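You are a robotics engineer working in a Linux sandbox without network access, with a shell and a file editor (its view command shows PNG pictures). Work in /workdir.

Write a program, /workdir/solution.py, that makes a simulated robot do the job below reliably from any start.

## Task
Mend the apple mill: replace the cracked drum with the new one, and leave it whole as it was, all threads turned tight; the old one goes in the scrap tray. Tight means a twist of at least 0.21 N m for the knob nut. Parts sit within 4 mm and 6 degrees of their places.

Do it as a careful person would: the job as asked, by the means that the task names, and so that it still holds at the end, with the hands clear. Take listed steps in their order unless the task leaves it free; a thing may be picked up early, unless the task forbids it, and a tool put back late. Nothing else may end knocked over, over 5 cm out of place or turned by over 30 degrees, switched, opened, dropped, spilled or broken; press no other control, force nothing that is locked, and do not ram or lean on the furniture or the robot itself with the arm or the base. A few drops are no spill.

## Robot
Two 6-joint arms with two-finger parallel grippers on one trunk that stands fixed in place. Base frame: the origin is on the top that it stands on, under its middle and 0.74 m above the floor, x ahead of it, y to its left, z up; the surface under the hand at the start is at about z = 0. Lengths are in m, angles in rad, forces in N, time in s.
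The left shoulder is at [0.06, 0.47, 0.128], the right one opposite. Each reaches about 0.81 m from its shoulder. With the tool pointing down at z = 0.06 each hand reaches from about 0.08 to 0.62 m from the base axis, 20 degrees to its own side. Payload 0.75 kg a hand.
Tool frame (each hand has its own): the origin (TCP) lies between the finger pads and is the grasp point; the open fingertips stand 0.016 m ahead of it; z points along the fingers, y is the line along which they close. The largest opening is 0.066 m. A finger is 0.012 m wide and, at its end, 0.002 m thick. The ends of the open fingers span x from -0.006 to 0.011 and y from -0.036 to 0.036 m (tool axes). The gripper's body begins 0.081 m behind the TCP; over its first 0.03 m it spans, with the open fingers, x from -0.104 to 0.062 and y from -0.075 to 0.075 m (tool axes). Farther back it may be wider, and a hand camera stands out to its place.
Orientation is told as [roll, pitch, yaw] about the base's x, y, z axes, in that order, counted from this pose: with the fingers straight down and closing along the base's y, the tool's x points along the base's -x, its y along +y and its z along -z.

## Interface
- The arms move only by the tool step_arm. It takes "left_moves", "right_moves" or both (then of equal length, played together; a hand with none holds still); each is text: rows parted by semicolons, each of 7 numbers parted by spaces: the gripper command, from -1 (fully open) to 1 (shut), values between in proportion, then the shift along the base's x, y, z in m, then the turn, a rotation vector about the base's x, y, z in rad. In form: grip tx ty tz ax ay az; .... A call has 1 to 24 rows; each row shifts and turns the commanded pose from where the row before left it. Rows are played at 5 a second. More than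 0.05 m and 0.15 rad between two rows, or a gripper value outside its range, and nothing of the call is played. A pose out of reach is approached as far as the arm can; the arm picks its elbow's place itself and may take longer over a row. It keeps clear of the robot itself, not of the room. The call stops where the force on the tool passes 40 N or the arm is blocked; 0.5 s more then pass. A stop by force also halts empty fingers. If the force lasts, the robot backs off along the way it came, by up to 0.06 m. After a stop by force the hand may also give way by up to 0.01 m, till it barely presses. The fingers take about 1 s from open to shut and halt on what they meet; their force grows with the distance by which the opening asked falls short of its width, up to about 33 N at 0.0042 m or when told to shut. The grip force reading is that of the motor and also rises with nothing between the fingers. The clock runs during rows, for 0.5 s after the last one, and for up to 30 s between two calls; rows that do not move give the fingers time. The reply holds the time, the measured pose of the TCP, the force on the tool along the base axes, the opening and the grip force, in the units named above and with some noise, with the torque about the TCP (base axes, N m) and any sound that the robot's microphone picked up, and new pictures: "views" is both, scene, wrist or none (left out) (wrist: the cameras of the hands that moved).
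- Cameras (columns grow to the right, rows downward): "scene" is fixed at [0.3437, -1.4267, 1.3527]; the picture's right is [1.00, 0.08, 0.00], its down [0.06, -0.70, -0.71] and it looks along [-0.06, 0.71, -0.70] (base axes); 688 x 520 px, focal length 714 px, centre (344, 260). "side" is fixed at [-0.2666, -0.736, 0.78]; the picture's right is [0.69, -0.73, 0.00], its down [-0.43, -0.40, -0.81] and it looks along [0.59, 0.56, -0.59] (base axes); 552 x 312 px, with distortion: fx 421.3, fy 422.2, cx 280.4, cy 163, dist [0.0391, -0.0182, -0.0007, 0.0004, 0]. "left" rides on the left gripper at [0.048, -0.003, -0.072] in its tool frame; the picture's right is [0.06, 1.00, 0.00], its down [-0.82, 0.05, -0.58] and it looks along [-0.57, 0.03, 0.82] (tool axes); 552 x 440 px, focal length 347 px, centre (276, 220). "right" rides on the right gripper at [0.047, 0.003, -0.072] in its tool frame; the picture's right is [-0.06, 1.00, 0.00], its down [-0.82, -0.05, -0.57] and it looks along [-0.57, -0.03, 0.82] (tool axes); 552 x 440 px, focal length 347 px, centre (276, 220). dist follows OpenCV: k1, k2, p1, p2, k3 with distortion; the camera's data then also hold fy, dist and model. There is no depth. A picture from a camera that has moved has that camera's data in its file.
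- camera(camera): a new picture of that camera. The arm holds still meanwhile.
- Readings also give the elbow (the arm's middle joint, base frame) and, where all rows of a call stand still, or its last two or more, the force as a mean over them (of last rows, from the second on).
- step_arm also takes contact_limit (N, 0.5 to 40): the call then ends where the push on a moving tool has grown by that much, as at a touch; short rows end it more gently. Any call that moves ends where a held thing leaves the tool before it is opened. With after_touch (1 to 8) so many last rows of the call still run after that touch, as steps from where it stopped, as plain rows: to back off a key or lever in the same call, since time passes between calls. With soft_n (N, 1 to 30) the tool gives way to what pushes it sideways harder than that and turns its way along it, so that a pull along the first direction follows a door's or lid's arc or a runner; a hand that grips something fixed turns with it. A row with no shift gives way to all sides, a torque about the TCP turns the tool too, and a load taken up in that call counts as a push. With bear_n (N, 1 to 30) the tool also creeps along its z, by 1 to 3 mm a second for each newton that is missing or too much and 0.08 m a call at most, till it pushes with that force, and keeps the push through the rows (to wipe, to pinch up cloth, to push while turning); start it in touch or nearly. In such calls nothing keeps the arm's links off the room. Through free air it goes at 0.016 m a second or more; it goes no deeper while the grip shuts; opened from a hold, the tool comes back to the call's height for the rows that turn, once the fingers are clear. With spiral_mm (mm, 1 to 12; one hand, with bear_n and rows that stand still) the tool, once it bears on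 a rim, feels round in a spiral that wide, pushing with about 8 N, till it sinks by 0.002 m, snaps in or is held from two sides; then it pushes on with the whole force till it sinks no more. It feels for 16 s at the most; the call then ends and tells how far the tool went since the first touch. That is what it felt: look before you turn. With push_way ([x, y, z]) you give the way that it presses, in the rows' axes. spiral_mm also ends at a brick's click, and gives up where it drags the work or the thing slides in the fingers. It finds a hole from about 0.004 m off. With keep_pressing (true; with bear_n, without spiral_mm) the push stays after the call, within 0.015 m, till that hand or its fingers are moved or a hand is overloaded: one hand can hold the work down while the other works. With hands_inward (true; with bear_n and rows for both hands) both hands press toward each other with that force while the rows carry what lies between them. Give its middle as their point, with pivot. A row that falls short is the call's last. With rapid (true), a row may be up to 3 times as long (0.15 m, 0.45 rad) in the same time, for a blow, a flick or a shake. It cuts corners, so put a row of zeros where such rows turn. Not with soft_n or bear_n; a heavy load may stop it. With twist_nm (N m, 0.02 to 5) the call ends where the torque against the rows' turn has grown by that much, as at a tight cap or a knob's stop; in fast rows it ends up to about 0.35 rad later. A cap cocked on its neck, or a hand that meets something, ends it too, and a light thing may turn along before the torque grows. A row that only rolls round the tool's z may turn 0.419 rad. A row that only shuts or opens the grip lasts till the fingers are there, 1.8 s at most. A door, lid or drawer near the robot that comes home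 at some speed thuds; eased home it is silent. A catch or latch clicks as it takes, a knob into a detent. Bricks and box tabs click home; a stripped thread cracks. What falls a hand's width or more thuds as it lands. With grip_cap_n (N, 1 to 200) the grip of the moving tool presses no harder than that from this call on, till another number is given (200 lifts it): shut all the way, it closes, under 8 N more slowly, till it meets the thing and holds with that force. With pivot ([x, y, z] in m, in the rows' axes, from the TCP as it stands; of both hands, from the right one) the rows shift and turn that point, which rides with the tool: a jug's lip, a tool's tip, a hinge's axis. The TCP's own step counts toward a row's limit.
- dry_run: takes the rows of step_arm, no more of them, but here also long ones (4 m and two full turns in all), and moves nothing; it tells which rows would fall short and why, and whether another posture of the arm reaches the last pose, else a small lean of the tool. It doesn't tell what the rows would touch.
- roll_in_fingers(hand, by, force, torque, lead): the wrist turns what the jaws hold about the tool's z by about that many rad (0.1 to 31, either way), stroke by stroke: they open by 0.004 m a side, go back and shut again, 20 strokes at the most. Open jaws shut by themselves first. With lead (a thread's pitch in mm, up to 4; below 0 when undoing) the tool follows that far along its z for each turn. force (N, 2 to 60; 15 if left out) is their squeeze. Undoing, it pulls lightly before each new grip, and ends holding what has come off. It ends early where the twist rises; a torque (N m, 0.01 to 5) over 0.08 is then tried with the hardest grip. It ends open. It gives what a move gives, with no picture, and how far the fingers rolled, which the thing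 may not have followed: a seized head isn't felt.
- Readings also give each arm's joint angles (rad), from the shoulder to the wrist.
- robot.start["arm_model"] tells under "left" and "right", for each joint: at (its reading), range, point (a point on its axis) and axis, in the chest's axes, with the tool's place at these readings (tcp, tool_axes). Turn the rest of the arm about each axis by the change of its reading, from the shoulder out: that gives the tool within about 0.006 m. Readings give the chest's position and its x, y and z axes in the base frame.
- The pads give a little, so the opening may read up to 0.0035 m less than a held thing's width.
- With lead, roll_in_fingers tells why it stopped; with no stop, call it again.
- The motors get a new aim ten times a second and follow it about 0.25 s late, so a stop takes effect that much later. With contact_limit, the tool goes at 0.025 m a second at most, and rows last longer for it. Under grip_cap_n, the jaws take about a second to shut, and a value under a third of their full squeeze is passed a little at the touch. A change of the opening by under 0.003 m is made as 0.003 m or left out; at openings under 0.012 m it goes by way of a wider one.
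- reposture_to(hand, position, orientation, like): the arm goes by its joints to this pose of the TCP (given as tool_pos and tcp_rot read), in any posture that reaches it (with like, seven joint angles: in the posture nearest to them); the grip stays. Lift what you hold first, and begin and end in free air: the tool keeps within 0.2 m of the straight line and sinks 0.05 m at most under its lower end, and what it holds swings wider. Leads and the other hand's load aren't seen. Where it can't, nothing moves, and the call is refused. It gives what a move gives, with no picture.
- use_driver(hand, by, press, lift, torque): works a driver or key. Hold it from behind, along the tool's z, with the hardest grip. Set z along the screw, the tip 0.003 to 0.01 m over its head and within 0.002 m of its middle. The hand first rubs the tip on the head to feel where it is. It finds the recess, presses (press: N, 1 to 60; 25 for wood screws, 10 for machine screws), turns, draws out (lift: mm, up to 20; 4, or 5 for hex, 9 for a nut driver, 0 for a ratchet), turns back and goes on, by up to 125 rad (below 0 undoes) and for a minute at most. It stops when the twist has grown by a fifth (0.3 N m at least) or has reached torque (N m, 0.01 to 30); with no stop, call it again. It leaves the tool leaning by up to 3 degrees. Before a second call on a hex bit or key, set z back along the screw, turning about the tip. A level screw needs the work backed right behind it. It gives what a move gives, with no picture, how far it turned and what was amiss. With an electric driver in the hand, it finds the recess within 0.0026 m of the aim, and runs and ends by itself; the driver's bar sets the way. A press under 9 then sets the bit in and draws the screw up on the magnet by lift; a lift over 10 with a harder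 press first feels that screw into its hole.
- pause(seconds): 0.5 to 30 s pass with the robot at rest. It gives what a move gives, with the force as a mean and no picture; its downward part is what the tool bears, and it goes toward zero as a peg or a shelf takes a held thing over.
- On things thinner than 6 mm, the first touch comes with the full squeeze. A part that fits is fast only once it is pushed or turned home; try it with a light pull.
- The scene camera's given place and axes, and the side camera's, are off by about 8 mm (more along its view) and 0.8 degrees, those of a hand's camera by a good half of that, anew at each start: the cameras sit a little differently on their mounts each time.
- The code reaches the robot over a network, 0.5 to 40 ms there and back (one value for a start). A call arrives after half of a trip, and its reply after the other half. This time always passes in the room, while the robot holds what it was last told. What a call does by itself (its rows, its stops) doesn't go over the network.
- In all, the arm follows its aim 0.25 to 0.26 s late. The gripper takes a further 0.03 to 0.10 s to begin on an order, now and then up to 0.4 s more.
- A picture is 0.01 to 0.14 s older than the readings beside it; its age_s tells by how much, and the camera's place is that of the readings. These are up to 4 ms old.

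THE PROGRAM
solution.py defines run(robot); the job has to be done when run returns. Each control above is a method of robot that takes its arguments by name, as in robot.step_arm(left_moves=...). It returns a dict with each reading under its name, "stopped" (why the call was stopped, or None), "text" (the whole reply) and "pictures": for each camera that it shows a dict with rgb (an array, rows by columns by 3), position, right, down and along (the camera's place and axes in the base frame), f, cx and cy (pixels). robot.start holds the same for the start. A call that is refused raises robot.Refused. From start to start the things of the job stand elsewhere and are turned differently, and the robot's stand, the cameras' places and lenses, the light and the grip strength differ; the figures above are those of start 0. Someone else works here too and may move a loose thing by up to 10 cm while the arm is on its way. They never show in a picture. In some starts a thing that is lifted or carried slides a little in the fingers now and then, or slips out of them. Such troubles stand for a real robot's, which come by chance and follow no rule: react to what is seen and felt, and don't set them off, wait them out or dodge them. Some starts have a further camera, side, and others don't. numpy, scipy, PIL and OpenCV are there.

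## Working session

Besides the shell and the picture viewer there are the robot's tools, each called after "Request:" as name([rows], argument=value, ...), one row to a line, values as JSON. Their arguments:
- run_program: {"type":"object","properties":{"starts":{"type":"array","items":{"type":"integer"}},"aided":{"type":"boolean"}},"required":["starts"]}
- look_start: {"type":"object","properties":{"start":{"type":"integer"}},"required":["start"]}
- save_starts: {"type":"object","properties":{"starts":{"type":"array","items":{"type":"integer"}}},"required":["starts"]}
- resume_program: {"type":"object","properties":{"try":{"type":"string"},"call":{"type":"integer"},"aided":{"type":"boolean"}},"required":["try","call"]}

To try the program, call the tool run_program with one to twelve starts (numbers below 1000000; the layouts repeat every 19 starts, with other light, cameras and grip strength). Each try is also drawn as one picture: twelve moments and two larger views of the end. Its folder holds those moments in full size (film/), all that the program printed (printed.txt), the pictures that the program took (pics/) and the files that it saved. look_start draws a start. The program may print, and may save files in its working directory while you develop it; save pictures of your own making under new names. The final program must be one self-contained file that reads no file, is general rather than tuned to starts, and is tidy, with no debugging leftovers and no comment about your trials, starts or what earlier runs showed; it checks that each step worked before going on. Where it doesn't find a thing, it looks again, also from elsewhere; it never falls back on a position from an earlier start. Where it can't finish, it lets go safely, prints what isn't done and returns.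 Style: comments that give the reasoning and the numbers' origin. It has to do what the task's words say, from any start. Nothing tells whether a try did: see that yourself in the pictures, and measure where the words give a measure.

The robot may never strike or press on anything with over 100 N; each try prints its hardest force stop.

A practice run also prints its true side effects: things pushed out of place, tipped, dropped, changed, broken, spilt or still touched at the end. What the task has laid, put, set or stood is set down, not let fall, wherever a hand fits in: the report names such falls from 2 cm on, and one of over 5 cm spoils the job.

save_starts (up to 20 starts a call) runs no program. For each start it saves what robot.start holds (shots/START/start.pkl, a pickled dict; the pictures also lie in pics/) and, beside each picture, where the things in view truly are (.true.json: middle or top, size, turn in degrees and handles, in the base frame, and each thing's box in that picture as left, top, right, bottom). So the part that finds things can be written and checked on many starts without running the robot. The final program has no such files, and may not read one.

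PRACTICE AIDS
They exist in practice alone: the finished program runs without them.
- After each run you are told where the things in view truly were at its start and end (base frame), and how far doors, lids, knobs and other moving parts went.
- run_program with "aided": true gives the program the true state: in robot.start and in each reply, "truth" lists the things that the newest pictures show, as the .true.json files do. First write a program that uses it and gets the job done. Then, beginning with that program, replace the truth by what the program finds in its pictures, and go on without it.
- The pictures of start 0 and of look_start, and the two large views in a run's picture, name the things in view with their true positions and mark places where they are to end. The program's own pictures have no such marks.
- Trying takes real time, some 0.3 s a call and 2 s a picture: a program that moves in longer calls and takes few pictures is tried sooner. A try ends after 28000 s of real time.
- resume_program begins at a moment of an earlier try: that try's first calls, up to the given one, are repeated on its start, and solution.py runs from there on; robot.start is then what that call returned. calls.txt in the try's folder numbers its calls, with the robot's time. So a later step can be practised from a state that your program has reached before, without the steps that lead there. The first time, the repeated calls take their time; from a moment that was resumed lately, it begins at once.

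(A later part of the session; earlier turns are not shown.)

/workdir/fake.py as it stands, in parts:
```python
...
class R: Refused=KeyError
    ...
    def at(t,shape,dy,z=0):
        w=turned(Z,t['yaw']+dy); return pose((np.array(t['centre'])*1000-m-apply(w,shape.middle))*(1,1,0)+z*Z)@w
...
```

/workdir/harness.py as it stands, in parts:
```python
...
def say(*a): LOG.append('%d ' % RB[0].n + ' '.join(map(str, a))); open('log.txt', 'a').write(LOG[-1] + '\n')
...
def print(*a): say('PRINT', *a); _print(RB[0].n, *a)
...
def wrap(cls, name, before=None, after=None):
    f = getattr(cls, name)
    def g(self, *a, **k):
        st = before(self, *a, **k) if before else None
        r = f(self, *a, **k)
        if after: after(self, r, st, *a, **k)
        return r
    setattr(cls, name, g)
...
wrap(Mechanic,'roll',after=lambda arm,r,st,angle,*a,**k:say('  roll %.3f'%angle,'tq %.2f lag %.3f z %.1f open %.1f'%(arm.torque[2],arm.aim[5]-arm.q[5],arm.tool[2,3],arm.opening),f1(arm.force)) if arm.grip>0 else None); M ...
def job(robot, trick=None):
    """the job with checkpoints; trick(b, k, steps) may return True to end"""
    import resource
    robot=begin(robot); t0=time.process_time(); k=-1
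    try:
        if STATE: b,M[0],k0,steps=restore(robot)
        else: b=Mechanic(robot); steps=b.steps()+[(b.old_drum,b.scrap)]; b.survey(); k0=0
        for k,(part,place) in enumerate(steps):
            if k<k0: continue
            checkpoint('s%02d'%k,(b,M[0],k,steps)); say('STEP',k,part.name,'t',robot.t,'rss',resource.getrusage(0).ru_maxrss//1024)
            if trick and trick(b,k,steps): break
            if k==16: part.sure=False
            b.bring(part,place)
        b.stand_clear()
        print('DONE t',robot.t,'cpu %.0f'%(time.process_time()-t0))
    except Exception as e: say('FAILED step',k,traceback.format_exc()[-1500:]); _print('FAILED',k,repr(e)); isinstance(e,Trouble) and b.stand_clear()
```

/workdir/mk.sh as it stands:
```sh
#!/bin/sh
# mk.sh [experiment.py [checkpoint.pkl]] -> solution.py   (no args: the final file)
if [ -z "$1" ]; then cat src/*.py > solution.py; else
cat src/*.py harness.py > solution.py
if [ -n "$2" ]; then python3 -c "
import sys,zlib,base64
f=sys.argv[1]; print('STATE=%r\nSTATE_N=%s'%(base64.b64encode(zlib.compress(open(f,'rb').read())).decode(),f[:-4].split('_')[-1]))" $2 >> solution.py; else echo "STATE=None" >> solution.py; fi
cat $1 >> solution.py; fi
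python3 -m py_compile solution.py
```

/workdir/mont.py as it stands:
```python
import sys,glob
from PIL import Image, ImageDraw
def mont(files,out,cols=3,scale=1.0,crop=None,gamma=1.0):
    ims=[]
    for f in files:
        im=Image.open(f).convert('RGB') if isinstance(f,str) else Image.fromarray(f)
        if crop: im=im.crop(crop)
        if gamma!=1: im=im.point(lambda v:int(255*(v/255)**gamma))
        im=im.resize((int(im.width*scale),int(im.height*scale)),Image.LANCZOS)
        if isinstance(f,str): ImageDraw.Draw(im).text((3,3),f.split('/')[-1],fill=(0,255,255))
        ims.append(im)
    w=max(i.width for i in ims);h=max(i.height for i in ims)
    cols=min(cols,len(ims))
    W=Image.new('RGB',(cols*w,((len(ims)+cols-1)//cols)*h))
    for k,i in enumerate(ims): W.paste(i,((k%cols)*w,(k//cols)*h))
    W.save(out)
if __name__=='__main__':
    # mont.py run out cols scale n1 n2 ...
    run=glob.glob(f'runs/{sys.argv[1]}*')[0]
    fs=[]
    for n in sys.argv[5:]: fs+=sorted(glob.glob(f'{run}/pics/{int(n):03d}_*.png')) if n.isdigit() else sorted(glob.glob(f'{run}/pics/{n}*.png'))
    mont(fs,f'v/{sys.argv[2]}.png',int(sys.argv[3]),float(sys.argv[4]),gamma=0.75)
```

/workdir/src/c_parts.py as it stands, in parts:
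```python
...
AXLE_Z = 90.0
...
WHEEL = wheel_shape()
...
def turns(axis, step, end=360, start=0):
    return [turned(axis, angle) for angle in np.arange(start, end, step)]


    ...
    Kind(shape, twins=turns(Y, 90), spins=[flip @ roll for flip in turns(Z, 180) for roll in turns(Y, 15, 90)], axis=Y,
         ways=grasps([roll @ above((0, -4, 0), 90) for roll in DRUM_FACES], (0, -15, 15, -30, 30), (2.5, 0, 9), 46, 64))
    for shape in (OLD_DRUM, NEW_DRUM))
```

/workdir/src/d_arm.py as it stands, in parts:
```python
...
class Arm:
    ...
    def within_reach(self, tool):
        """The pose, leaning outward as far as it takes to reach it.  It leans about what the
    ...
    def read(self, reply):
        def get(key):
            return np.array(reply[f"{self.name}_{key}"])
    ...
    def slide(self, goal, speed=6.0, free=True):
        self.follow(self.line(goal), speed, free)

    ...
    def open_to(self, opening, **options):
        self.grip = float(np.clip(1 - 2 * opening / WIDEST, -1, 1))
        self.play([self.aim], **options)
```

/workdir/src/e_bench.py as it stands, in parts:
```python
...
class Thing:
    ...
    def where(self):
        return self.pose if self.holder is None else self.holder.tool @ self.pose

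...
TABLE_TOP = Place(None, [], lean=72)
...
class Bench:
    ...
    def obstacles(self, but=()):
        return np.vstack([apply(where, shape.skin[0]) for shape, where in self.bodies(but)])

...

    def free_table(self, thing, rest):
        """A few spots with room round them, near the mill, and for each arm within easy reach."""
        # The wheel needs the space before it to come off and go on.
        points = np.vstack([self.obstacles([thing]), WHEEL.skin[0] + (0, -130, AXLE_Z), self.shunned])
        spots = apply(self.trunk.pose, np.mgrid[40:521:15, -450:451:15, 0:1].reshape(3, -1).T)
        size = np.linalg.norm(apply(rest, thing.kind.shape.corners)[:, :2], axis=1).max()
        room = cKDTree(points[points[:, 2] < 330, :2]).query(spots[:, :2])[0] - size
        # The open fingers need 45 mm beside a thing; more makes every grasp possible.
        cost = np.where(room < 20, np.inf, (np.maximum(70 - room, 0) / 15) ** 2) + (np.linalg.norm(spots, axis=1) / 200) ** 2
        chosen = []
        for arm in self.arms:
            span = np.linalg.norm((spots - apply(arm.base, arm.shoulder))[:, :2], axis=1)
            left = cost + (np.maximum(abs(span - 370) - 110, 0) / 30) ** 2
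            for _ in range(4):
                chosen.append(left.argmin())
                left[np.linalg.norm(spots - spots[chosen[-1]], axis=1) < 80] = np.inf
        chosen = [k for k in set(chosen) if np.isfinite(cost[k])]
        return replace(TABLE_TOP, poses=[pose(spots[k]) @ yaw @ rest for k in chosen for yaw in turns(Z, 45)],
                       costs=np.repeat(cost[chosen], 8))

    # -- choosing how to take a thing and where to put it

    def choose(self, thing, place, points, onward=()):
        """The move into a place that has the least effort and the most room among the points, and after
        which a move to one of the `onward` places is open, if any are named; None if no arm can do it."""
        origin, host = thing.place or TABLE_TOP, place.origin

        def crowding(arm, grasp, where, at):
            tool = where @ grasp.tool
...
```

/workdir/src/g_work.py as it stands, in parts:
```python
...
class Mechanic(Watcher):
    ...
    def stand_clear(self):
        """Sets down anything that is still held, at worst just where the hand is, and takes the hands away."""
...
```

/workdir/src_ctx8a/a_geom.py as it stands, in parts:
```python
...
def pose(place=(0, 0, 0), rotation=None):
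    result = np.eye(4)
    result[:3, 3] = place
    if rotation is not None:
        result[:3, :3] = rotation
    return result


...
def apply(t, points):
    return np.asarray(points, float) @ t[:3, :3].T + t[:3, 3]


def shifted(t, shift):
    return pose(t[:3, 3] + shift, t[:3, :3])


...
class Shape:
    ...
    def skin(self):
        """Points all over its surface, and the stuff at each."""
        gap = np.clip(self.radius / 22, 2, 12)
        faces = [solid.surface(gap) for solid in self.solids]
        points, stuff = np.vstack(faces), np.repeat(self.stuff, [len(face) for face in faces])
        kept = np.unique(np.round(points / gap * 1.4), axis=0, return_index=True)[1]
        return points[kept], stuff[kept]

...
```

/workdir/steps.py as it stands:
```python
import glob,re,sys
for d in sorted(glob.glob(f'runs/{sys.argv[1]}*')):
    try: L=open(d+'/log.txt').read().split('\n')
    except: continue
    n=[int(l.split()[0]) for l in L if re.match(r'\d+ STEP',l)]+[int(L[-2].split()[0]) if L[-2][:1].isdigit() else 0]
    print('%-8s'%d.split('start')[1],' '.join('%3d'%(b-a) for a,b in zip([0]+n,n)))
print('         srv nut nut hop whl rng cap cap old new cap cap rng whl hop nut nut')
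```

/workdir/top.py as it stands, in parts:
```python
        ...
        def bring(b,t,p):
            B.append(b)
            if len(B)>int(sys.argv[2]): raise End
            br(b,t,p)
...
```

```bash
cd /workdir; cat > ed.py <<'E'
c,d,e,f,g=['src/'+x for x in ('c_parts.py','d_arm.py','e_bench.py','f_watch.py','g_work.py')]
def sub(f,a,b,n=1):
    s=open(f).read(); assert s.count(a)==n,(f,a,s.count(a)); open(f,'w').write(s.replace(a,b))
def between(f,a,b,new):
    s=open(f).read(); i=s.index(a); j=s.index(b,i); open(f,'w').write(s[:i]+new+s[j:])
E
python3 - <<'E'
exec(open('ed.py').read())
sub(c,'(2.5, 0, 9), 46, 64))','(2.5, 0, 9), 46, 60))')
between(e,'    def free_table(','    # -- choosing how','''    def free_table(self, thing, rest):
        """A few spots with room round them, near the mill, and for each arm within easy reach."""
        # The wheel needs the space before it to come off and go on.
        points = np.vstack([self.obstacles([thing]), WHEEL.skin[0] + (0, -130, AXLE_Z), self.shunned])
        spots = apply(self.trunk.pose, np.mgrid[40:521:15, -450:451:15, 0:1].reshape(3, -1).T)

        def cells(at):
            return tuple(np.moveaxis(np.clip(at[..., :2] / 4 + 250.5, 0, 499).astype(int), -1, 0))

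        bare = np.ones((500, 500), np.uint8)
        bare[cells(points[points[:, 2] < 330])] = 0
        distance = 4 * cv2.distanceTransform(bare, cv2.DIST_L2, 5)
        ways = [yaw @ rest for yaw in turns(Z, 45)]
        room = np.array([distance[cells(spots[:, None] + apply(way, thing.kind.shape.skin[0][::9]))].min(1) for way in ways]).T
        # The open fingers need 45 mm beside a thing; more makes every grasp possible.
        cost = np.where(room < 25, np.inf, (np.maximum(75 - room, 0) / 15) ** 2) + (spots ** 2).sum(1, keepdims=True) / 200 ** 2
        chosen = set()
        for arm in self.arms:
            span = np.linalg.norm((spots - apply(arm.base, arm.shoulder))[:, :2], axis=1)
            left = np.median(cost, 1).clip(0, cost.min(1) + 2) + (np.maximum(abs(span - 370) - 110, 0) / 30) ** 2
            for _ in range(5):
                best = left.argmin()
                chosen.update((best, way) for way in np.flatnonzero(np.isfinite(cost[best])))
                left[np.linalg.norm(spots - spots[best], axis=1) < 80] = np.inf
        return replace(TABLE_TOP, poses=[pose(spots[k]) @ ways[way] for k, way in chosen], costs=[cost[k] for k in chosen])

''')
E
python3 top.py 8,14,4,9 8 2>&1 | tail -3;  (python3 fake.py 0,1,2,3,4,5,6,7,8,9 0 0 0 > f1.txt &  python3 fake.py 10,11,12,13,14,15,16,17,18 0 0 0 > f2.txt; wait); cut -c1-250 f1.txt f2.txt | paste - - | head -40
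```

```text
0 0 DONE n=420 [] 27s	1 1 DONE n=415 [] 27s
2 2 DONE n=407 [] 26s	3 3 DONE n=413 [] 28s
4 4 DONE n=416 [] 27s	5 5 DONE n=415 [] 27s
6 6 DONE n=406 [] 26s	7 7 DONE n=414 [] 28s
8 8 DONE n=410 [] 27s	9 9 DONE n=421 [] 28s
10 10 DONE n=404 [] 27s	11 11 DONE n=412 [] 28s
12 12 DONE n=411 [] 28s	13 13 DONE n=409 [] 28s
14 14 DONE n=409 [] 27s	15 15 DONE n=425 [] 27s
16 16 DONE n=407 [] 26s	17 17 DONE n=412 [] 28s
18 18 DONE n=430 ['cap>table'] 29s	
```

View /workdir/v/a.png

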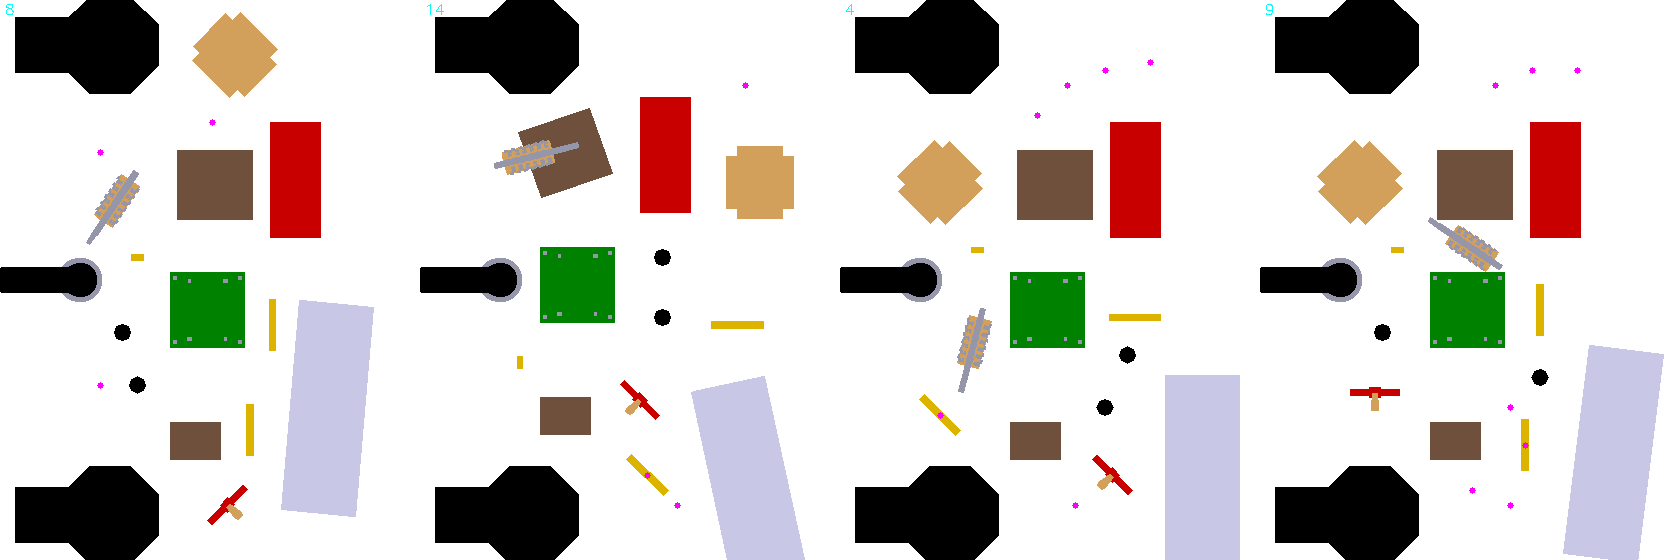

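```bash
cd /workdir; python3 - <<'E'
exec(open('ed.py').read())
sub(e,'''            left = np.median(cost, 1).clip(0, cost.min(1) + 2) + (np''','''            left = cost.min(1) + np.isinf(cost).mean(1) * 2 + (np''')
sub('harness.py','''            b.bring(part,place)
''','''            DROP[:]=DROPS.get(k,[])
            if part in bad: continue
            try: b.bring(part,place)
            except Trouble as e:
                if not DROPS: raise
                print('STEPFAIL',k,e); bad.append(part); b.stand_clear()
''')
sub('harness.py',"t0=time.process_time(); k=-1","t0=time.process_time(); k=-1; bad=[]")
sub('harness.py',"def job(robot",'''import os
START=int(os.getcwd().split('start')[-1].split('_')[0]) if 'start' in os.getcwd() else -1
DROP=[]; DROPS={}
def _drop(b,r,st,arm):
    """practice only: lets the part fall as a slip would"""
    if DROP and arm.held:
        h=DROP.pop(0); say('FORCED DROP',arm.held.name,h); t=arm.held
        arm.slide(arm.within_reach(shifted(arm.tool,h*Z)),6); arm.held=None; arm.open_to(arm.opening+6)
        arm.slide(arm.within_reach(shifted(arm.tool,12*Z)),6); arm.held=t; arm.open_to(0)
wrap(Mechanic,'withdraw',after=_drop)
def job(robot''')
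E
cat > exp18.py <<'E'
PLAN={20:{3:[15],9:[10],14:[15]},21:{4:[15],12:[10],15:[25]},22:{0:[10],11:[10],13:[15]},23:{2:[10],7:[10],12:[20]},24:{5:[5],8:[15],14:[10]},
      25:{1:[10],10:[20],11:[20]},26:{3:[25],6:[10],15:[10]},27:{4:[25],9:[15],12:[15]},28:{},29:{}}
def run(robot):
    DROPS.update(PLAN[START]); job(robot)
E
./mk.sh exp18.py
```

```text
(no output)
```

Request:
run_program(starts=[20,21,22,23,24,25,26,27,28,29], aided=true)

```text
start 20: the program ran to its end; ended at 1539 s after 810 calls; force stops 0; side effects: none; picture: runs/038_start20/film.png
truly, at the start (base frame, m): new drum middle [0.04, 0.18, 0.03], turned -148.0 degrees; handwheel middle [0.205, -0.164, 0.09], turned 90.0 degrees; bearing cap middle [0.205, -0.002, 0.104], turned -90.0 degrees; bearing cap middle [0.205, -0.118, 0.104], turned -90.0 degrees; wooden hopper middle [0.205, -0.06, 0.146], turned -90.0 degrees; knob nut middle [0.241, -0.002, 0.166], turned -90.0 degrees; knob nut middle [0.169, -0.118, 0.166], turned -90.0 degrees; cracked drum middle [0.205, -0.077, 0.09], turned -90.0 degrees; scrap tray inside top [0.38, 0.2, 0.004], turned -90.0 degrees; scrap tray middle [0.38, 0.2, 0.013], turned -90.0 degrees; drum stand middle [0.104, 0.21, 0.018], turned -56.0 degrees; slotted block middle [0.18, -0.322, 0.009], turned -90.0 degrees; leaflet middle [0.5, -0.39, 0.133], turned -87.0 degrees
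truly, at the end (base frame, m): new drum middle [0.205, -0.077, 0.09], turned -90.0 degrees; spacer ring middle [0.381, 0.143, 0.026], turned 180.0 degrees; handwheel middle [0.205, -0.164, 0.09], turned 180.0 degrees; bearing cap middle [0.204, -0.002, 0.104], turned 90.0 degrees; bearing cap middle [0.205, -0.117, 0.104], turned -90.0 degrees; wooden hopper middle [0.206, -0.059, 0.146], turned -90.0 degrees; knob nut middle [0.241, -0.002, 0.166], turned -71.0 degrees; knob nut middle [0.169, -0.118, 0.166], turned -66.0 degrees; cracked drum middle [0.381, 0.199, 0.027], turned -90.0 degrees; scrap tray inside top [0.38, 0.2, 0.004], turned -90.0 degrees; leaflet middle [0.5, -0.39, 0.133], turned -87.0 degrees; slotted block middle [0.18, -0.322, 0.009], turned -90.0 degrees
258 Trying again: the handwheel has slipped out of the fingers.
274 Trying again: no arm can take the spacer ring where it is to go.
274 Trying again: no arm can take the spacer ring where it is to go.
274 Trying again: no arm can take the spacer ring where it is to go.
274 Trying again: no arm can take the spacer ring where it is to go.
274 Trying again: no arm can take the spacer ring where it is to go.
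274 Trying again: no arm can take the spacer ring where it is to go.
274 Trying again: no arm can take the spacer ring where it is to go.
274 Trying again: no arm can take the spacer ring where it is to go.
274 Trying again: no arm can take the spacer ring where it is to go.
274 Trying again: no arm can take the spacer ring where it is to go.
274 Trying again: no arm can take the spacer ring where it is to go.
274 Trying again: no arm can take the spacer ring where it is to go.
274 STEPFAIL 4 the spacer ring could not be put in its place
413 Trying again: the bearing cap has slipped out of the fingers.
628 Trying again: the knob nut has slipped out of the fingers.
810 DONE t 1538.8 cpu 143

start 21: the program ran to its end; ended at 1612 s after 901 calls; force stops 0; side effects: none; picture: runs/038_start21/film.png
truly, at the start (base frame, m): new drum middle [0.068, 0.224, 0.024], turned 24.0 degrees; spacer ring middle [0.255, -0.132, 0.089], turned 90.0 degrees; handwheel middle [0.255, -0.164, 0.09], turned 90.0 degrees; bearing cap middle [0.255, -0.002, 0.104], turned -90.0 degrees; bearing cap middle [0.255, -0.118, 0.104], turned -90.0 degrees; wooden hopper middle [0.255, -0.06, 0.146], turned -90.0 degrees; knob nut middle [0.291, -0.002, 0.166], turned -90.0 degrees; knob nut middle [0.219, -0.118, 0.166], turned -90.0 degrees; cracked drum middle [0.255, -0.077, 0.09], turned -90.0 degrees; scrap tray inside top [0.43, 0.2, 0.004], turned -90.0 degrees; drum stand middle [0.229, 0.178, 0.018], turned -115.0 degrees; scrap tray middle [0.43, 0.2, 0.013], turned -90.0 degrees; slotted block middle [0.23, -0.322, 0.009], turned -90.0 degrees
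truly, at the end (base frame, m): new drum middle [0.255, -0.076, 0.09], turned -90.0 degrees; spacer ring middle [0.255, -0.131, 0.089], turned 0.0 degrees; handwheel middle [0.255, -0.162, 0.089], turned 0.0 degrees; bearing cap middle [0.256, -0.118, 0.104], turned -90.0 degrees; wooden hopper middle [0.255, -0.059, 0.146], turned -90.0 degrees; knob nut middle [0.291, -0.002, 0.166], turned -69.0 degrees; knob nut middle [0.219, -0.118, 0.166], turned 1.0 degrees; cracked drum middle [0.432, 0.201, 0.027], turned -90.0 degrees; scrap tray inside top [0.43, 0.2, 0.004], turned -90.0 degrees; slotted block middle [0.23, -0.322, 0.009], turned -90.0 degrees; leaflet middle [0.589, -0.407, 0.133], turned -90.0 degrees
288 Trying again: the spacer ring has slipped out of the fingers.
592 Trying again: the handwheel has slipped out of the fingers.
796 Trying again: the knob nut has slipped out of the fingers.
901 DONE t 1612.5 cpu 149

start 22: the program ran to its end; ended at 1745 s after 964 calls; force stops 0; side effects: none; picture: runs/038_start22/film.png
truly, at the start (base frame, m): new drum middle [0.093, 0.165, 0.024], turned 67.0 degrees; handwheel middle [0.255, -0.064, 0.09], turned 90.0 degrees; bearing cap middle [0.255, 0.098, 0.104], turned -90.0 degrees; bearing cap middle [0.255, -0.018, 0.104], turned -90.0 degrees; wooden hopper middle [0.255, 0.04, 0.146], turned -90.0 degrees; knob nut middle [0.291, 0.098, 0.166], turned -90.0 degrees; knob nut middle [0.219, -0.018, 0.166], turned -90.0 degrees; cracked drum middle [0.255, 0.023, 0.09], turned -90.0 degrees; scrap tray inside top [0.43, 0.3, 0.004], turned -90.0 degrees; drum stand middle [0.27, 0.29, 0.018], turned -90.0 degrees; scrap tray middle [0.43, 0.3, 0.013], turned -90.0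 degrees; leaflet middle [0.507, -0.256, 0.133], turned -106.0 degrees; slotted block middle [0.23, -0.222, 0.009], turned -90.0 degrees
truly, at the end (base frame, m): new drum middle [0.255, 0.023, 0.09], turned -90.0 degrees; handwheel middle [0.256, -0.065, 0.089], turned 0.0 degrees; bearing cap middle [0.254, 0.098, 0.104], turned -90.0 degrees; bearing cap middle [0.255, -0.018, 0.104], turned -90.0 degrees; wooden hopper middle [0.254, 0.041, 0.146], turned -90.0 degrees; knob nut middle [0.165, 0.272, 0.012], turned 22.0 degrees; knob nut middle [0.219, -0.018, 0.166], turned -49.0 degrees; cracked drum middle [0.43, 0.301, 0.027], turned -90.0 degrees; scrap tray inside top [0.43, 0.3, 0.004], turned -90.0 degrees; drum stand middle [0.27, 0.291, 0.018], turned -90.0 degrees; scrap tray middle [0.43, 0.3, 0.013], turned -90.0 degrees; leaflet middle [0.507, -0.256, 0.133], turned -106.0 degrees; slotted block middle [0.23, -0.222, 0.009], turned -90.0 degrees
128 Trying again: the knob nut has slipped out of the fingers.
220 Trying again: no arm can take the knob nut where it is to go.
220 Trying again: no arm can take the knob nut where it is to go.
220 Trying again: no arm can take the knob nut where it is to go.
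220 Trying again: no arm can take the knob nut where it is to go.
220 Trying again: no arm can take the knob nut where it is to go.
220 Trying again: no arm can take the knob nut where it is to go.
220 Trying again: no arm can take the knob nut where it is to go.
220 Trying again: no arm can take the knob nut where it is to go.
220 Trying again: no arm can take the knob nut where it is to go.
220 Trying again: no arm can take the knob nut where it is to go.
220 Trying again: no arm can take the knob nut where it is to go.
220 STEPFAIL 0 the knob nut could not be put in its place
645 Trying again: the spacer ring has slipped out of the fingers.
763 Trying again: the hopper has slipped out of the fingers.
964 DONE t 1745.0 cpu 172

start 23: the program ran to its end; ended at 1932 s after 1058 calls; force stops 0; side effects: none; picture: runs/038_start23/film.png
truly, at the start (base frame, m): new drum middle [0.104, -0.141, 0.024], turned -105.0 degrees; handwheel middle [0.255, -0.164, 0.09], turned 90.0 degrees; bearing cap middle [0.255, -0.002, 0.104], turned -90.0 degrees; bearing cap middle [0.255, -0.118, 0.104], turned -90.0 degrees; wooden hopper middle [0.255, -0.06, 0.146], turned -90.0 degrees; knob nut middle [0.291, -0.002, 0.166], turned -90.0 degrees; knob nut middle [0.219, -0.118, 0.166], turned -90.0 degrees; cracked drum middle [0.255, -0.077, 0.09], turned -90.0 degrees; scrap tray inside top [0.43, 0.2, 0.004], turned -90.0 degrees; drum stand middle [0.27, 0.19, 0.018], turned -90.0 degrees; slotted block middle [0.23, -0.322, 0.009], turned -90.0 degrees; scrap tray middle [0.43, 0.2, 0.013], turned -90.0 degrees; leaflet middle [0.553, -0.437, 0.133], turned -93.0 degrees
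truly, at the end (base frame, m): new drum middle [0.255, -0.075, 0.09], turned -90.0 degrees; handwheel middle [0.255, -0.163, 0.089], turned 0.0 degrees; bearing cap middle [0.255, -0.002, 0.104], turned -90.0 degrees; bearing cap middle [0.255, -0.117, 0.104], turned -90.0 degrees; wooden hopper middle [0.255, -0.06, 0.146], turned -90.0 degrees; knob nut middle [0.291, -0.002, 0.166], turned -76.0 degrees; knob nut middle [0.219, -0.118, 0.166], turned 18.0 degrees; cracked drum middle [0.432, 0.201, 0.027], turned -90.0 degrees; scrap tray inside top [0.43, 0.2, 0.004], turned -90.0 degrees; leaflet middle [0.553, -0.437, 0.133], turned -93.0 degrees; slotted block middle [0.23, -0.322, 0.009], turned -90.0 degrees; drum stand middle [0.27, 0.19, 0.018], turned -90.0 degrees
235 Trying again: the hopper has slipped out of the fingers.
436 Trying again: the cracked drum has slipped out of the fingers.
705 Trying again: the handwheel has slipped out of the fingers.
1058 DONE t 1932.2 cpu 183

start 24: the program ran to its end; ended at 1593 s after 872 calls; force stops 0; side effects: none; picture: runs/038_start24/film.png
truly, at the start (base frame, m): new drum middle [0.039, 0.2, 0.024], turned -125.0 degrees; spacer ring middle [0.255, 0.068, 0.089], turned 90.0 degrees; handwheel middle [0.255, 0.036, 0.09], turned 90.0 degrees; bearing cap middle [0.255, 0.198, 0.104], turned -90.0 degrees; bearing cap middle [0.255, 0.082, 0.104], turned -90.0 degrees; wooden hopper middle [0.255, 0.14, 0.146], turned -90.0 degrees; knob nut middle [0.291, 0.198, 0.166], turned -90.0 degrees; knob nut middle [0.219, 0.082, 0.166], turned -90.0 degrees; scrap tray inside top [0.43, 0.4, 0.004], turned -90.0 degrees; drum stand middle [0.27, 0.39, 0.018], turned -90.0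 degrees; scrap tray middle [0.43, 0.4, 0.013], turned -90.0 degrees; leaflet middle [0.519, -0.225, 0.133], turned -90.0 degrees
truly, at the end (base frame, m): new drum middle [0.255, 0.124, 0.09], turned -90.0 degrees; spacer ring middle [0.255, 0.067, 0.089], turned 0.0 degrees; handwheel middle [0.255, 0.036, 0.089], turned 0.0 degrees; bearing cap middle [0.255, 0.198, 0.104], turned -90.0 degrees; bearing cap middle [0.255, 0.082, 0.104], turned -90.0 degrees; wooden hopper middle [0.254, 0.139, 0.146], turned -90.0 degrees; knob nut middle [0.291, 0.198, 0.166], turned -10.0 degrees; knob nut middle [0.219, 0.082, 0.166], turned -77.0 degrees; cracked drum middle [0.432, 0.398, 0.027], turned -89.0 degrees; scrap tray inside top [0.43, 0.4, 0.004], turned -90.0 degrees; drum stand middle [0.27, 0.39, 0.018], turned -90.0 degrees; scrap tray middle [0.43, 0.4, 0.013], turned -90.0 degrees; leaflet middle [0.519, -0.225, 0.133], turned -90.0 degrees
315 Trying again: the bearing cap has slipped out of the fingers.
435 Trying again: the new drum has slipped out of the fingers.
702 Trying again: the knob nut has slipped out of the fingers.
872 DONE t 1593.0 cpu 142

start 25: the program ran to its end; ended at 2767 s after 1452 calls; force stops 0; side effects: none; picture: runs/038_start25/film.png
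truly, at the start (base frame, m): new drum middle [0.139, 0.218, 0.028], turned 33.0 degrees; handwheel middle [0.255, -0.064, 0.09], turned 90.0 degrees; bearing cap middle [0.255, 0.098, 0.104], turned -90.0 degrees; bearing cap middle [0.255, -0.018, 0.104], turned -90.0 degrees; wooden hopper middle [0.255, 0.04, 0.146], turned -90.0 degrees; knob nut middle [0.291, 0.098, 0.166], turned -90.0 degrees; knob nut middle [0.219, -0.018, 0.166], turned -90.0 degrees; cracked drum middle [0.255, 0.023, 0.09], turned -90.0 degrees; scrap tray inside top [0.43, 0.3, 0.004], turned -90.0 degrees; scrap tray middle [0.43, 0.3, 0.013], turned -90.0 degrees; leaflet middle [0.5, -0.366, 0.133], turned -96.0 degrees; drum stand middle [0.231, 0.216, 0.018], turned -81.0 degrees; slotted block middle [0.23, -0.222, 0.009], turned -90.0 degrees
truly, at the end (base frame, m): new drum middle [0.255, 0.056, 0.09], turned 90.0 degrees; spacer ring middle [0.24, -0.168, 0.007], turned 116.0 degrees; handwheel middle [0.19, -0.122, 0.013], turned -3.0 degrees; bearing cap middle [0.255, 0.098, 0.104], turned -90.0 degrees; bearing cap middle [0.256, -0.017, 0.104], turned -90.0 degrees; wooden hopper middle [0.255, 0.041, 0.146], turned -90.0 degrees; knob nut middle [0.291, 0.098, 0.166], turned -63.0 degrees; knob nut middle [0.219, -0.018, 0.166], turned -113.0 degrees; cracked drum middle [0.431, 0.301, 0.027], turned -90.0 degrees; scrap tray inside top [0.43, 0.3, 0.004], turned -90.0 degrees; leaflet middle [0.5, -0.366, 0.133], turned -96.0 degrees; scrap tray middle [0.43, 0.3, 0.013], turned -90.0 degrees; slotted block middle [0.23, -0.224, 0.009], turned -88.0 degrees; drum stand middle [0.231, 0.217, 0.018], turned -82.0 degrees
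193 Trying again: the knob nut has slipped out of the fingers.
537 Trying again: the bearing cap does not go in.
584 Trying again: the bearing cap has slipped out of the fingers.
671 Trying again: the spacer ring has slipped out of the fingers.
853 Trying again: no arm can take the spacer ring where it is to go.
853 Trying again: no arm can take the spacer ring where it is to go.
853 Trying again: no arm can take the spacer ring where it is to go.
853 Trying again: no arm can take the spacer ring where it is to go.
853 Trying again: no arm can take the spacer ring where it is to go.
853 Trying again: no arm can take the spacer ring where it is to go.
853 STEPFAIL 11 the spacer ring could not be put in its place
1104 Trying again: the handwheel does not go in.
1226 Trying again: the right arm has no clear way.
1226 Trying again: the right arm has no clear way.
1226 Trying again: the right arm has no clear way.
1226 Trying again: the right arm has no clear way.
1226 Trying again: the right arm has no clear way.
1226 Trying again: the right arm has no clear way.
1226 STEPFAIL 12 the handwheel could not be put in its place
1452 DONE t 2766.8 cpu 408

start 26: the program ran to its end; ended at 1977 s after 1066 calls; force stops 0; side effects: none; picture: runs/038_start26/film.png
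truly, at the start (base frame, m): new drum middle [0.02, 0.255, 0.026], turned 146.0 degrees; spacer ring middle [0.155, -0.082, 0.089], turned 90.0 degrees; handwheel middle [0.155, -0.114, 0.09], turned 90.0 degrees; bearing cap middle [0.155, 0.048, 0.104], turned -90.0 degrees; bearing cap middle [0.155, -0.068, 0.104], turned -90.0 degrees; wooden hopper middle [0.155, -0.01, 0.146], turned -90.0 degrees; knob nut middle [0.191, 0.048, 0.166], turned -90.0 degrees; knob nut middle [0.119, -0.068, 0.166], turned -90.0 degrees; cracked drum middle [0.155, -0.027, 0.09], turned -90.0 degrees; scrap tray inside top [0.33, 0.25, 0.004], turned -90.0 degrees; scrap tray middle [0.33, 0.25, 0.013], turned -90.0 degrees; drum stand middle [0.137, 0.259, 0.018], turned -88.0 degrees; leaflet middle [0.464, -0.21, 0.133], turned -104.0 degrees; slotted block middle [0.13, -0.272, 0.009], turned -90.0 degrees
truly, at the end (base frame, m): new drum middle [0.155, -0.024, 0.09], turned -90.0 degrees; spacer ring middle [0.155, -0.081, 0.089], turned -180.0 degrees; handwheel middle [0.156, -0.114, 0.089], turned -180.0 degrees; bearing cap middle [0.09, 0.111, 0.007], turned 106.0 degrees; bearing cap middle [0.155, -0.068, 0.104], turned -90.0 degrees; wooden hopper middle [0.155, -0.011, 0.146], turned -90.0 degrees; knob nut middle [0.191, 0.048, 0.166], turned -32.0 degrees; knob nut middle [0.119, -0.068, 0.166], turned -66.0 degrees; cracked drum middle [0.332, 0.251, 0.027], turned -90.0 degrees; scrap tray inside top [0.33, 0.25, 0.004], turned -90.0 degrees; scrap tray middle [0.33, 0.25, 0.013], turned -90.0 degrees; leaflet middle [0.464, -0.21, 0.133], turned -104.0 degrees; slotted block middle [0.132, -0.282, 0.009], turned -83.0 degrees; drum stand middle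 [0.137, 0.259, 0.018], turned -88.0 degrees
292 Trying again: the handwheel has slipped out of the fingers.
519 Trying again: the bearing cap has slipped out of the fingers.
637 Trying again: the bearing cap has slipped out of the fingers.
664 Trying again: the bearing cap has slipped out of the fingers.
679 Trying again: no arm can take the bearing cap where it is to go.
679 Trying again: no arm can take the bearing cap where it is to go.
679 Trying again: no arm can take the bearing cap where it is to go.
679 Trying again: no arm can take the bearing cap where it is to go.
679 Trying again: no arm can take the bearing cap where it is to go.
679 Trying again: no arm can take the bearing cap where it is to go.
679 Trying again: no arm can take the bearing cap where it is to go.
679 Trying again: no arm can take the bearing cap where it is to go.
679 Trying again: no arm can take the bearing cap where it is to go.
679 Trying again: no arm can take the bearing cap where it is to go.
679 STEPFAIL 9 the bearing cap could not be put in its place
968 Trying again: the knob nut has slipped out of the fingers.
1066 DONE t 1977.1 cpu 204

start 27: the program ran to its end; ended at 1824 s after 968 calls; force stops 0; side effects: none; picture: runs/038_start27/film.png
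truly, at the start (base frame, m): new drum middle [0.064, 0.144, 0.024], turned -124.0 degrees; spacer ring middle [0.255, -0.132, 0.089], turned 90.0 degrees; handwheel middle [0.255, -0.164, 0.09], turned 90.0 degrees; bearing cap middle [0.255, -0.002, 0.104], turned -90.0 degrees; bearing cap middle [0.255, -0.118, 0.104], turned -90.0 degrees; wooden hopper middle [0.255, -0.06, 0.146], turned -90.0 degrees; knob nut middle [0.291, -0.002, 0.166], turned -90.0 degrees; knob nut middle [0.219, -0.118, 0.166], turned -90.0 degrees; cracked drum middle [0.255, -0.077, 0.09], turned -90.0 degrees; scrap tray inside top [0.43, 0.2, 0.004], turned -90.0 degrees; drum stand middle [0.27, 0.19, 0.018], turned -90.0 degrees; leaflet middle [0.496, -0.257, 0.133], turned -95.0 degrees; scrap tray middle [0.43, 0.2, 0.013], turned -90.0 degrees; slotted block middle [0.23, -0.322, 0.009], turned -90.0 degrees
truly, at the end (base frame, m): new drum middle [0.255, -0.077, 0.09], turned -90.0 degrees; spacer ring middle [0.255, -0.174, 0.012], turned 0.0 degrees; handwheel middle [0.255, -0.163, 0.089], turned 0.0 degrees; bearing cap middle [0.255, -0.002, 0.104], turned -90.0 degrees; bearing cap middle [0.256, -0.117, 0.104], turned -90.0 degrees; wooden hopper middle [0.255, -0.06, 0.146], turned -90.0 degrees; knob nut middle [0.291, -0.002, 0.166], turned -77.0 degrees; knob nut middle [0.219, -0.118, 0.166], turned 17.0 degrees; cracked drum middle [0.431, 0.202, 0.027], turned -89.0 degrees; scrap tray inside top [0.43, 0.2, 0.004], turned -90.0 degrees; slotted block middle [0.23, -0.322, 0.009], turned -90.0 degrees; leaflet middle [0.496, -0.257, 0.133], turned -95.0 degrees
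296 Trying again: the spacer ring has slipped out of the fingers.
454 Trying again: the bearing cap has slipped out of the fingers.
580 Trying again: no arm can take the spacer ring where it is to go.
580 Trying again: no arm can take the spacer ring where it is to go.
580 Trying again: no arm can take the spacer ring where it is to go.
580 Trying again: no arm can take the spacer ring where it is to go.
580 Trying again: no arm can take the spacer ring where it is to go.
580 Trying again: no arm can take the spacer ring where it is to go.
580 Trying again: no arm can take the spacer ring where it is to go.
580 Trying again: no arm can take the spacer ring where it is to go.
580 Trying again: no arm can take the spacer ring where it is to go.
580 Trying again: no arm can take the spacer ring where it is to go.
580 Trying again: no arm can take the spacer ring where it is to go.
580 Trying again: no arm can take the spacer ring where it is to go.
580 STEPFAIL 11 the spacer ring could not be put in its place
601 Trying again: the handwheel has slipped out of the fingers.
968 DONE t 1824.4 cpu 222

start 28: the program ran to its end; ended at 1515 s after 842 calls; force stops 0; side effects: none; picture: runs/038_start28/film.png
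truly, at the start (base frame, m): new drum middle [0.25, 0.073, 0.024], turned 146.0 degrees; spacer ring middle [0.255, -0.132, 0.089], turned 90.0 degrees; handwheel middle [0.255, -0.164, 0.09], turned 90.0 degrees; bearing cap middle [0.255, -0.002, 0.104], turned -90.0 degrees; bearing cap middle [0.255, -0.118, 0.104], turned -90.0 degrees; wooden hopper middle [0.255, -0.06, 0.146], turned -90.0 degrees; knob nut middle [0.291, -0.002, 0.166], turned -90.0 degrees; knob nut middle [0.219, -0.118, 0.166], turned -90.0 degrees; cracked drum middle [0.255, -0.077, 0.09], turned -90.0 degrees; scrap tray inside top [0.43, 0.2, 0.004], turned -90.0 degrees; drum stand middle [0.27, 0.19, 0.018], turned -90.0 degrees; slotted block middle [0.23, -0.322, 0.009], turned -90.0 degrees; scrap tray middle [0.43, 0.2, 0.013], turned -90.0 degrees; leaflet middle [0.547, -0.348, 0.133], turned -97.0 degrees
truly, at the end (base frame, m): new drum middle [0.255, -0.075, 0.09], turned -90.0 degrees; spacer ring middle [0.255, -0.133, 0.089], turned -180.0 degrees; handwheel middle [0.256, -0.164, 0.089], turned -180.0 degrees; bearing cap middle [0.255, -0.001, 0.104], turned -90.0 degrees; bearing cap middle [0.255, -0.119, 0.104], turned -90.0 degrees; wooden hopper middle [0.254, -0.059, 0.146], turned -90.0 degrees; knob nut middle [0.291, -0.002, 0.166], turned -70.0 degrees; knob nut middle [0.219, -0.118, 0.166], turned 19.0 degrees; cracked drum middle [0.431, 0.202, 0.027], turned -90.0 degrees; scrap tray inside top [0.43, 0.2, 0.004], turned -90.0 degrees; slotted block middle [0.23, -0.322, 0.009], turned -90.0 degrees; leaflet middle [0.547, -0.348, 0.133], turned -97.0 degrees
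842 DONE t 1515.1 cpu 137

start 29: the program ran to its end; ended at 1537 s after 854 calls; force stops 0; side effects: none; picture: runs/038_start29/film.png
truly, at the start (base frame, m): new drum middle [0.064, 0.208, 0.024], turned 98.0 degrees; handwheel middle [0.255, 0.036, 0.09], turned 90.0 degrees; bearing cap middle [0.255, 0.198, 0.104], turned -90.0 degrees; bearing cap middle [0.255, 0.082, 0.104], turned -90.0 degrees; wooden hopper middle [0.255, 0.14, 0.146], turned -90.0 degrees; knob nut middle [0.291, 0.198, 0.166], turned -90.0 degrees; knob nut middle [0.219, 0.082, 0.166], turned -90.0 degrees; cracked drum middle [0.255, 0.123, 0.09], turned -90.0 degrees; scrap tray inside top [0.43, 0.4, 0.004], turned -90.0 degrees; drum stand middle [0.27, 0.39, 0.018], turned -90.0 degrees; scrap tray middle [0.43, 0.4, 0.013], turned -90.0 degrees
truly, at the end (base frame, m): new drum middle [0.255, 0.126, 0.09], turned -90.0 degrees; handwheel middle [0.255, 0.036, 0.089], turned 0.0 degrees; bearing cap middle [0.254, 0.199, 0.104], turned -90.0 degrees; bearing cap middle [0.255, 0.083, 0.104], turned -90.0 degrees; wooden hopper middle [0.255, 0.139, 0.146], turned -90.0 degrees; knob nut middle [0.291, 0.198, 0.166], turned 122.0 degrees; knob nut middle [0.219, 0.082, 0.166], turned -77.0 degrees; cracked drum middle [0.431, 0.401, 0.027], turned -90.0 degrees; scrap tray inside top [0.43, 0.4, 0.004], turned -90.0 degrees; drum stand middle [0.27, 0.39, 0.018], turned -90.0 degrees; scrap tray middle [0.43, 0.4, 0.013], turned -90.0 degrees
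854 DONE t 1537.3 cpu 136
```

```bash
cd /workdir
python3 steps.py 038; awk '/STEP 8 /,/STEP 9 /' runs/038_start25/log.txt | cut -c1-260 | head -40; grep -h "find NEW" runs/038*/log.txt | cut -c1-140
```

```text
20        60  72  76  32  34   3  28  28  31  29  77  44   0  43  51 122  69  11
21        59  77  74  30  30  33  28  31  32  30  69  41  42  84  48  74 109  10
22        56 168  76  33  27  30  35  33  33  36  41  54  84  40  83   0 125  10
23        57  76  78  75  33  28  29  32  80  32  35 101  35 133  47  92  85  10
24        55  76  72  30  27  36  63  28  29  59  43  43  56  39  31 107  71   7
25        54  78 107  29  29  28  33  29  30  29 119  83 209 377  49  80  78  11
26        89  76  75  32 169  28  33  60  31  31  58  34  39  43  42 109 107  10
27        62  77  77  35  32  28  33  27  31  32  86  60   3 151  69  82  73  10
28        59  78  70  38  31  30  35  27  31  29  58  42  43  43  42  91  84  11
29        55  75  73  30  31  36  34  29  29  30  47  78  47  55  39  77  81   8
         srv nut nut hop whl rng cap cap old new cap cap rng whl hop nut nut
417 STEP 8 new drum t 777.0 rss 316
417  inspect new drum
420   went l [-68.3 207.3 162.6 180.0 10.0 30.0] miss [-0.2 -0.2 0.6 -0.2 -0.0 -0.2]
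421   see new drum ok 0.62/251 0.68  d [-0.6 -2.3 -0.3 87.8 -140.0 69.2] err [-29.7 -19.8 -4.8] y33.0 t4 0.61 0.62 0.44 0.46 0.45 0.61 0.42 0.41 0.62 0.60 0.61 0.31
421  choose new drum -> mill left from [-136.3 162.4 32.6 -168.9 -2.8 33.6] e0.2 to [-5.0 -6.5 97.5 146.2 0.0 90.0] e1.8 0.3s
424   went l [-133.0 153.1 81.6 -168.9 -2.8 33.6] miss [-0.5 -1.4 0.5 -0.2 0.1 -0.0]
425   see new drum ok 0.59/294 0.64  d [1.0 1.3 1.5 -0.3 0.6 -0.1] err [-28.8 -18.4 -3.0] y33.0 t4 
428   see new drum ok 0.55/331 0.55  d [0.6 0.2 1.0 0.9 -0.9 -0.0] err [-28.2 -18.2 -2.4] y33.0 t4 
431   closed 45.6 F 34
432   push miss [-0.4 1.5 -2.2 0.1 0.0 -0.1] F [0.3 -0.4 -6.9]
432  choose new drum -> mill left from [-135.7 166.0 51.7 -168.5 -3.5 33.4] e0.2 to [-4.4 -6.6 96.7 146.2 0.0 90.0] e1.8 0.1s
436   went l [-4.4 -6.6 146.7 146.2 0.0 90.0] miss [-0.7 -0.8 0.4 0.3 -0.0 -0.3]
437   mill l ok 0.81/69 jump [0.0 -0.2 0.1 0.0 -0.2 -0.1]
437   held new drum ok 0.55/289 0.55  d [0.3 -0.0 -0.8 -0.9 0.4 -0.2] err [-0.1 -32.9 0.2] y90.0 t46 
439   push miss [0.6 -0.1 -1.6 0.1 0.1 0.2] F [-1.1 -0.3 -0.5]
440   push miss [0.4 -0.3 0.1 0.1 -0.2 0.2] F [-0.6 -1.2 7.4]
441   push miss [0.6 -0.6 4.1 0.1 -0.4 0.1] F [-1.0 -1.4 9.3]
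446   mill l ok 0.81/243 jump [0.1 -0.0 0.3 -0.1 0.1 -0.0]
446   see new drum ok 0.71/333 0.71  d [-1.1 -0.2 -0.0 -0.3 -11.0 -0.2] err [-0.5 -32.9 0.2] y90.0 t56 
446 CHECKPOINT s09
446 STEP 9 bearing cap t 828.5 rss 316
60   find NEW_DRUM [-150.7 250.1 29.1 0.1 0.8 -57.8] 0.44 0.41 0.36 0.63 0.58 0.58 0.10 0.24 0.16 0.44 0.48 0.38 0.37 0.34 0.39 0.28 0.21 0.
59   find NEW_DRUM [-202.4 278.7 23.0 0.1 -9.4 114.2] 0.70 0.65 0.69 0.52 0.50 0.55 0.18 0.28 0.27 0.22 0.55 0.69 0.16 0.24 0.29 0.17 0.37 0
56   find NEW_DRUM [-169.4 109.4 20.8 0.3 0.2 157.5] 0.48 0.47 0.53 0.68 0.63 0.61 0.23 0.25 0.23 0.23 0.18 0.18 0.40 0.39 0.39 0.10 0.14 0.
57   find NEW_DRUM [-147.7 -64.2 22.3 -0.1 -0.2 -15.4] 0.69 0.77 0.74 0.53 0.53 0.53 0.13 0.20 0.20 0.14 0.25 0.24 0.16 0.17 0.18 0.10 0.12 
55   find NEW_DRUM [-206.1 74.0 22.6 -0.2 -1.1 -35.4] 0.48 0.47 0.72 0.35 0.48 0.36 0.10 0.17 0.09 0.05 0.18 0.07 0.08 0.19 0.07 0.13 0.20 0
446   find NEW_DRUM [-226.4 88.7 22.0 0.6 8.6 145.2] 0.48 0.45 0.54 0.56 0.19 0.11 0.14 0.16 0.14 0.15 0.12 0.08 0.20 0.22 0.17 0.30 0.19 0.
54   find NEW_DRUM [-130.9 170.0 24.4 -3.9 0.4 123.3] 0.68 0.71 0.66 0.46 0.43 0.48 0.20 0.13 0.18 0.16 0.17 0.20 0.36 0.13 0.14 0.12 0.18 0
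54   find NEW_DRUM [-120.5 257.0 24.5 3.0 -5.5 -124.1] 0.64 0.51 0.56 0.51 0.51 0.48 0.30 0.22 0.10 0.26 0.22 0.08 0.33 0.42 0.45 0.13 0.14 
62   find NEW_DRUM [-181.8 217.7 21.1 -0.2 -1.4 -34.2] 0.50 0.30 0.29 0.67 0.40 0.48 0.16 0.22 0.22 0.14 0.22 0.16 0.07 0.13 0.09 0.13 0.12 
59   find NEW_DRUM [9.3 122.7 22.9 0.3 -0.1 -124.0] 0.78 0.74 0.75 0.52 0.58 0.52 0.21 0.20 0.23 0.25 0.46 0.27 0.19 0.14 0.23 0.15 0.21 0.2
55   find NEW_DRUM [-189.4 50.8 23.0 0.0 0.7 -171.8] 0.72 0.73 0.69 0.50 0.52 0.48 0.17 0.22 0.13 0.17 0.20 0.19 0.16 0.20 0.19 0.24 0.22 0.
```

```bash
cd /workdir; cat mv.py | head -20; python3 mv.py 3 0.8 038 25:421,425,428,437,446 28:$(awk '/STEP 8 /{f=1} f&&/see new drum/{print $1; exit}' runs/038_start28/log.txt); for d in runs/03[78]*; do awk '/STEP 8 /{f=1} f&&/see new drum/{print; exit}' $d/log.txt | cut -c1-200 | sed 's/see new drum//; s/d \[[^]]*\]//'; done
```

```text
# mv.py COLS SCALE RUNPREFIX start:n ...   -> v/a.png   (n = call number, or a part of the file name)
import sys
from lib import *
from mont import mont
ims=[]
for a in sys.argv[4:]:
    s,ns=a.split(':')
    for n in ns.split(','):
        v=loadview(f'{sys.argv[3]}_start{s}',n); ims.append(label(overlay(v,v.d.get('marks',[]),float(sys.argv[2])),s+'/'+v.name))
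mont(ims,'v/a.png',int(sys.argv[1]))
432    ok 0.78/337 0.78   err [0.9 -1.0 0.0] y27.0 t0 0.78 0.78 0.50 0.50 0.50 0.78 0.49 0.48 0.68 0.69 0.68 0.48
487    ok 0.83/334 0.85   err [1.6 -0.0 -0.1] y-148.0 t0 0.83 0.83 0.61 0.62 0.60 0.83 0.60 0.61 0.78 0.78 0.78 0.60
498    ok 0.67/248 0.68   err [2.5 0.8 -0.1] y-10.0 t0 0.67 0.67 0.45 0.46 0.44 0.66 0.45 0.44 0.63 0.63 0.63 0.45
503    ok 0.61/237 0.61   err [1.1 0.6 -1.6] y-15.0 t0 0.60 0.61 0.40 0.42 0.46 0.61 0.37 0.37 0.55 0.55 0.54 0.38
441    ok 0.77/309 0.77   err [-0.5 -0.6 -2.1] y20.0 t11 0.77 0.77 0.40 0.54 0.40 0.77 0.51 0.52 0.71 0.71 0.71 0.39
433    ok 0.71/286 0.70   err [0.2 0.7 -0.5] y169.0 t0 0.71 0.70 0.45 0.46 0.51 0.69 0.52 0.43 0.64 0.63 0.60 0.50
433    ok 0.75/279 0.75   err [-0.4 -0.2 -0.7] y31.0 t11 0.74 0.75 0.52 0.52 0.51 0.73 0.49 0.47 0.68 0.69 0.69 0.52
451    ok 0.73/299 0.73   err [0.8 0.2 -1.1] y-124.0 t0 0.73 0.73 0.50 0.49 0.48 0.73 0.45 0.44 0.62 0.63 0.61 0.44
450    ok 0.67/295 0.66   err [0.7 0.0 -0.2] y146.0 t0 0.67 0.66 0.47 0.46 0.46 0.67 0.42 0.41 0.56 0.56 0.57 0.43
368    ok 0.81/320 0.79   err [0.8 0.9 -0.6] y-148.0 t0 0.79 0.81 0.58 0.58 0.58 0.78 0.59 0.58 0.69 0.68 0.68 0.58
398    ok 0.75/304 0.75   err [0.1 0.7 -3.5] y24.0 t170 0.74 0.73 0.38 0.53 0.42 0.75 0.51 0.38 0.71 0.72 0.71 0.50
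496    ok 0.67/251 0.67   err [-0.3 0.3 -1.7] y67.0 t0 0.67 0.66 0.38 0.34 0.33 0.67 0.42 0.43 0.65 0.65 0.65 0.40
496    ok 0.79/291 0.77   err [0.1 -0.5 -0.8] y-105.0 t0 0.77 0.78 0.38 0.50 0.40 0.79 0.47 0.45 0.71 0.71 0.71 0.31
421    ok 0.61/245 0.61   err [-0.6 -0.5 -0.7] y-125.0 t0 0.61 0.61 0.45 0.45 0.45 0.59 0.45 0.47 0.57 0.56 0.56 0.47
421    ok 0.62/251 0.68   err [-29.7 -19.8 -4.8] y33.0 t4 0.61 0.62 0.44 0.46 0.45 0.61 0.42 0.41 0.62 0.60 0.61 0.31
597    ok 0.57/239 0.65   err [0.1 0.9 -2.8] y146.0 t82 0.57 0.56 0.44 0.43 0.30 0.57 0.44 0.43 0.51 0.52 0.53 0.40
406    ok 0.72/303 0.72   err [1.0 0.1 -1.1] y-124.0 t0 0.72 0.71 0.46 0.47 0.47 0.71 0.45 0.45 0.62 0.64 0.63 0.45
403    ok 0.83/348 0.83   err [-0.6 0.7 -1.3] y146.0 t0 0.82 0.83 0.55 0.56 0.55 0.82 0.51 0.49 0.71 0.70 0.70 0.50
397    ok 0.78/310 0.78   err [-0.0 0.1 -1.2] y98.0 t0 0.78 0.78 0.54 0.54 0.52 0.77 0.52 0.52 0.75 0.74 0.74 0.52
```

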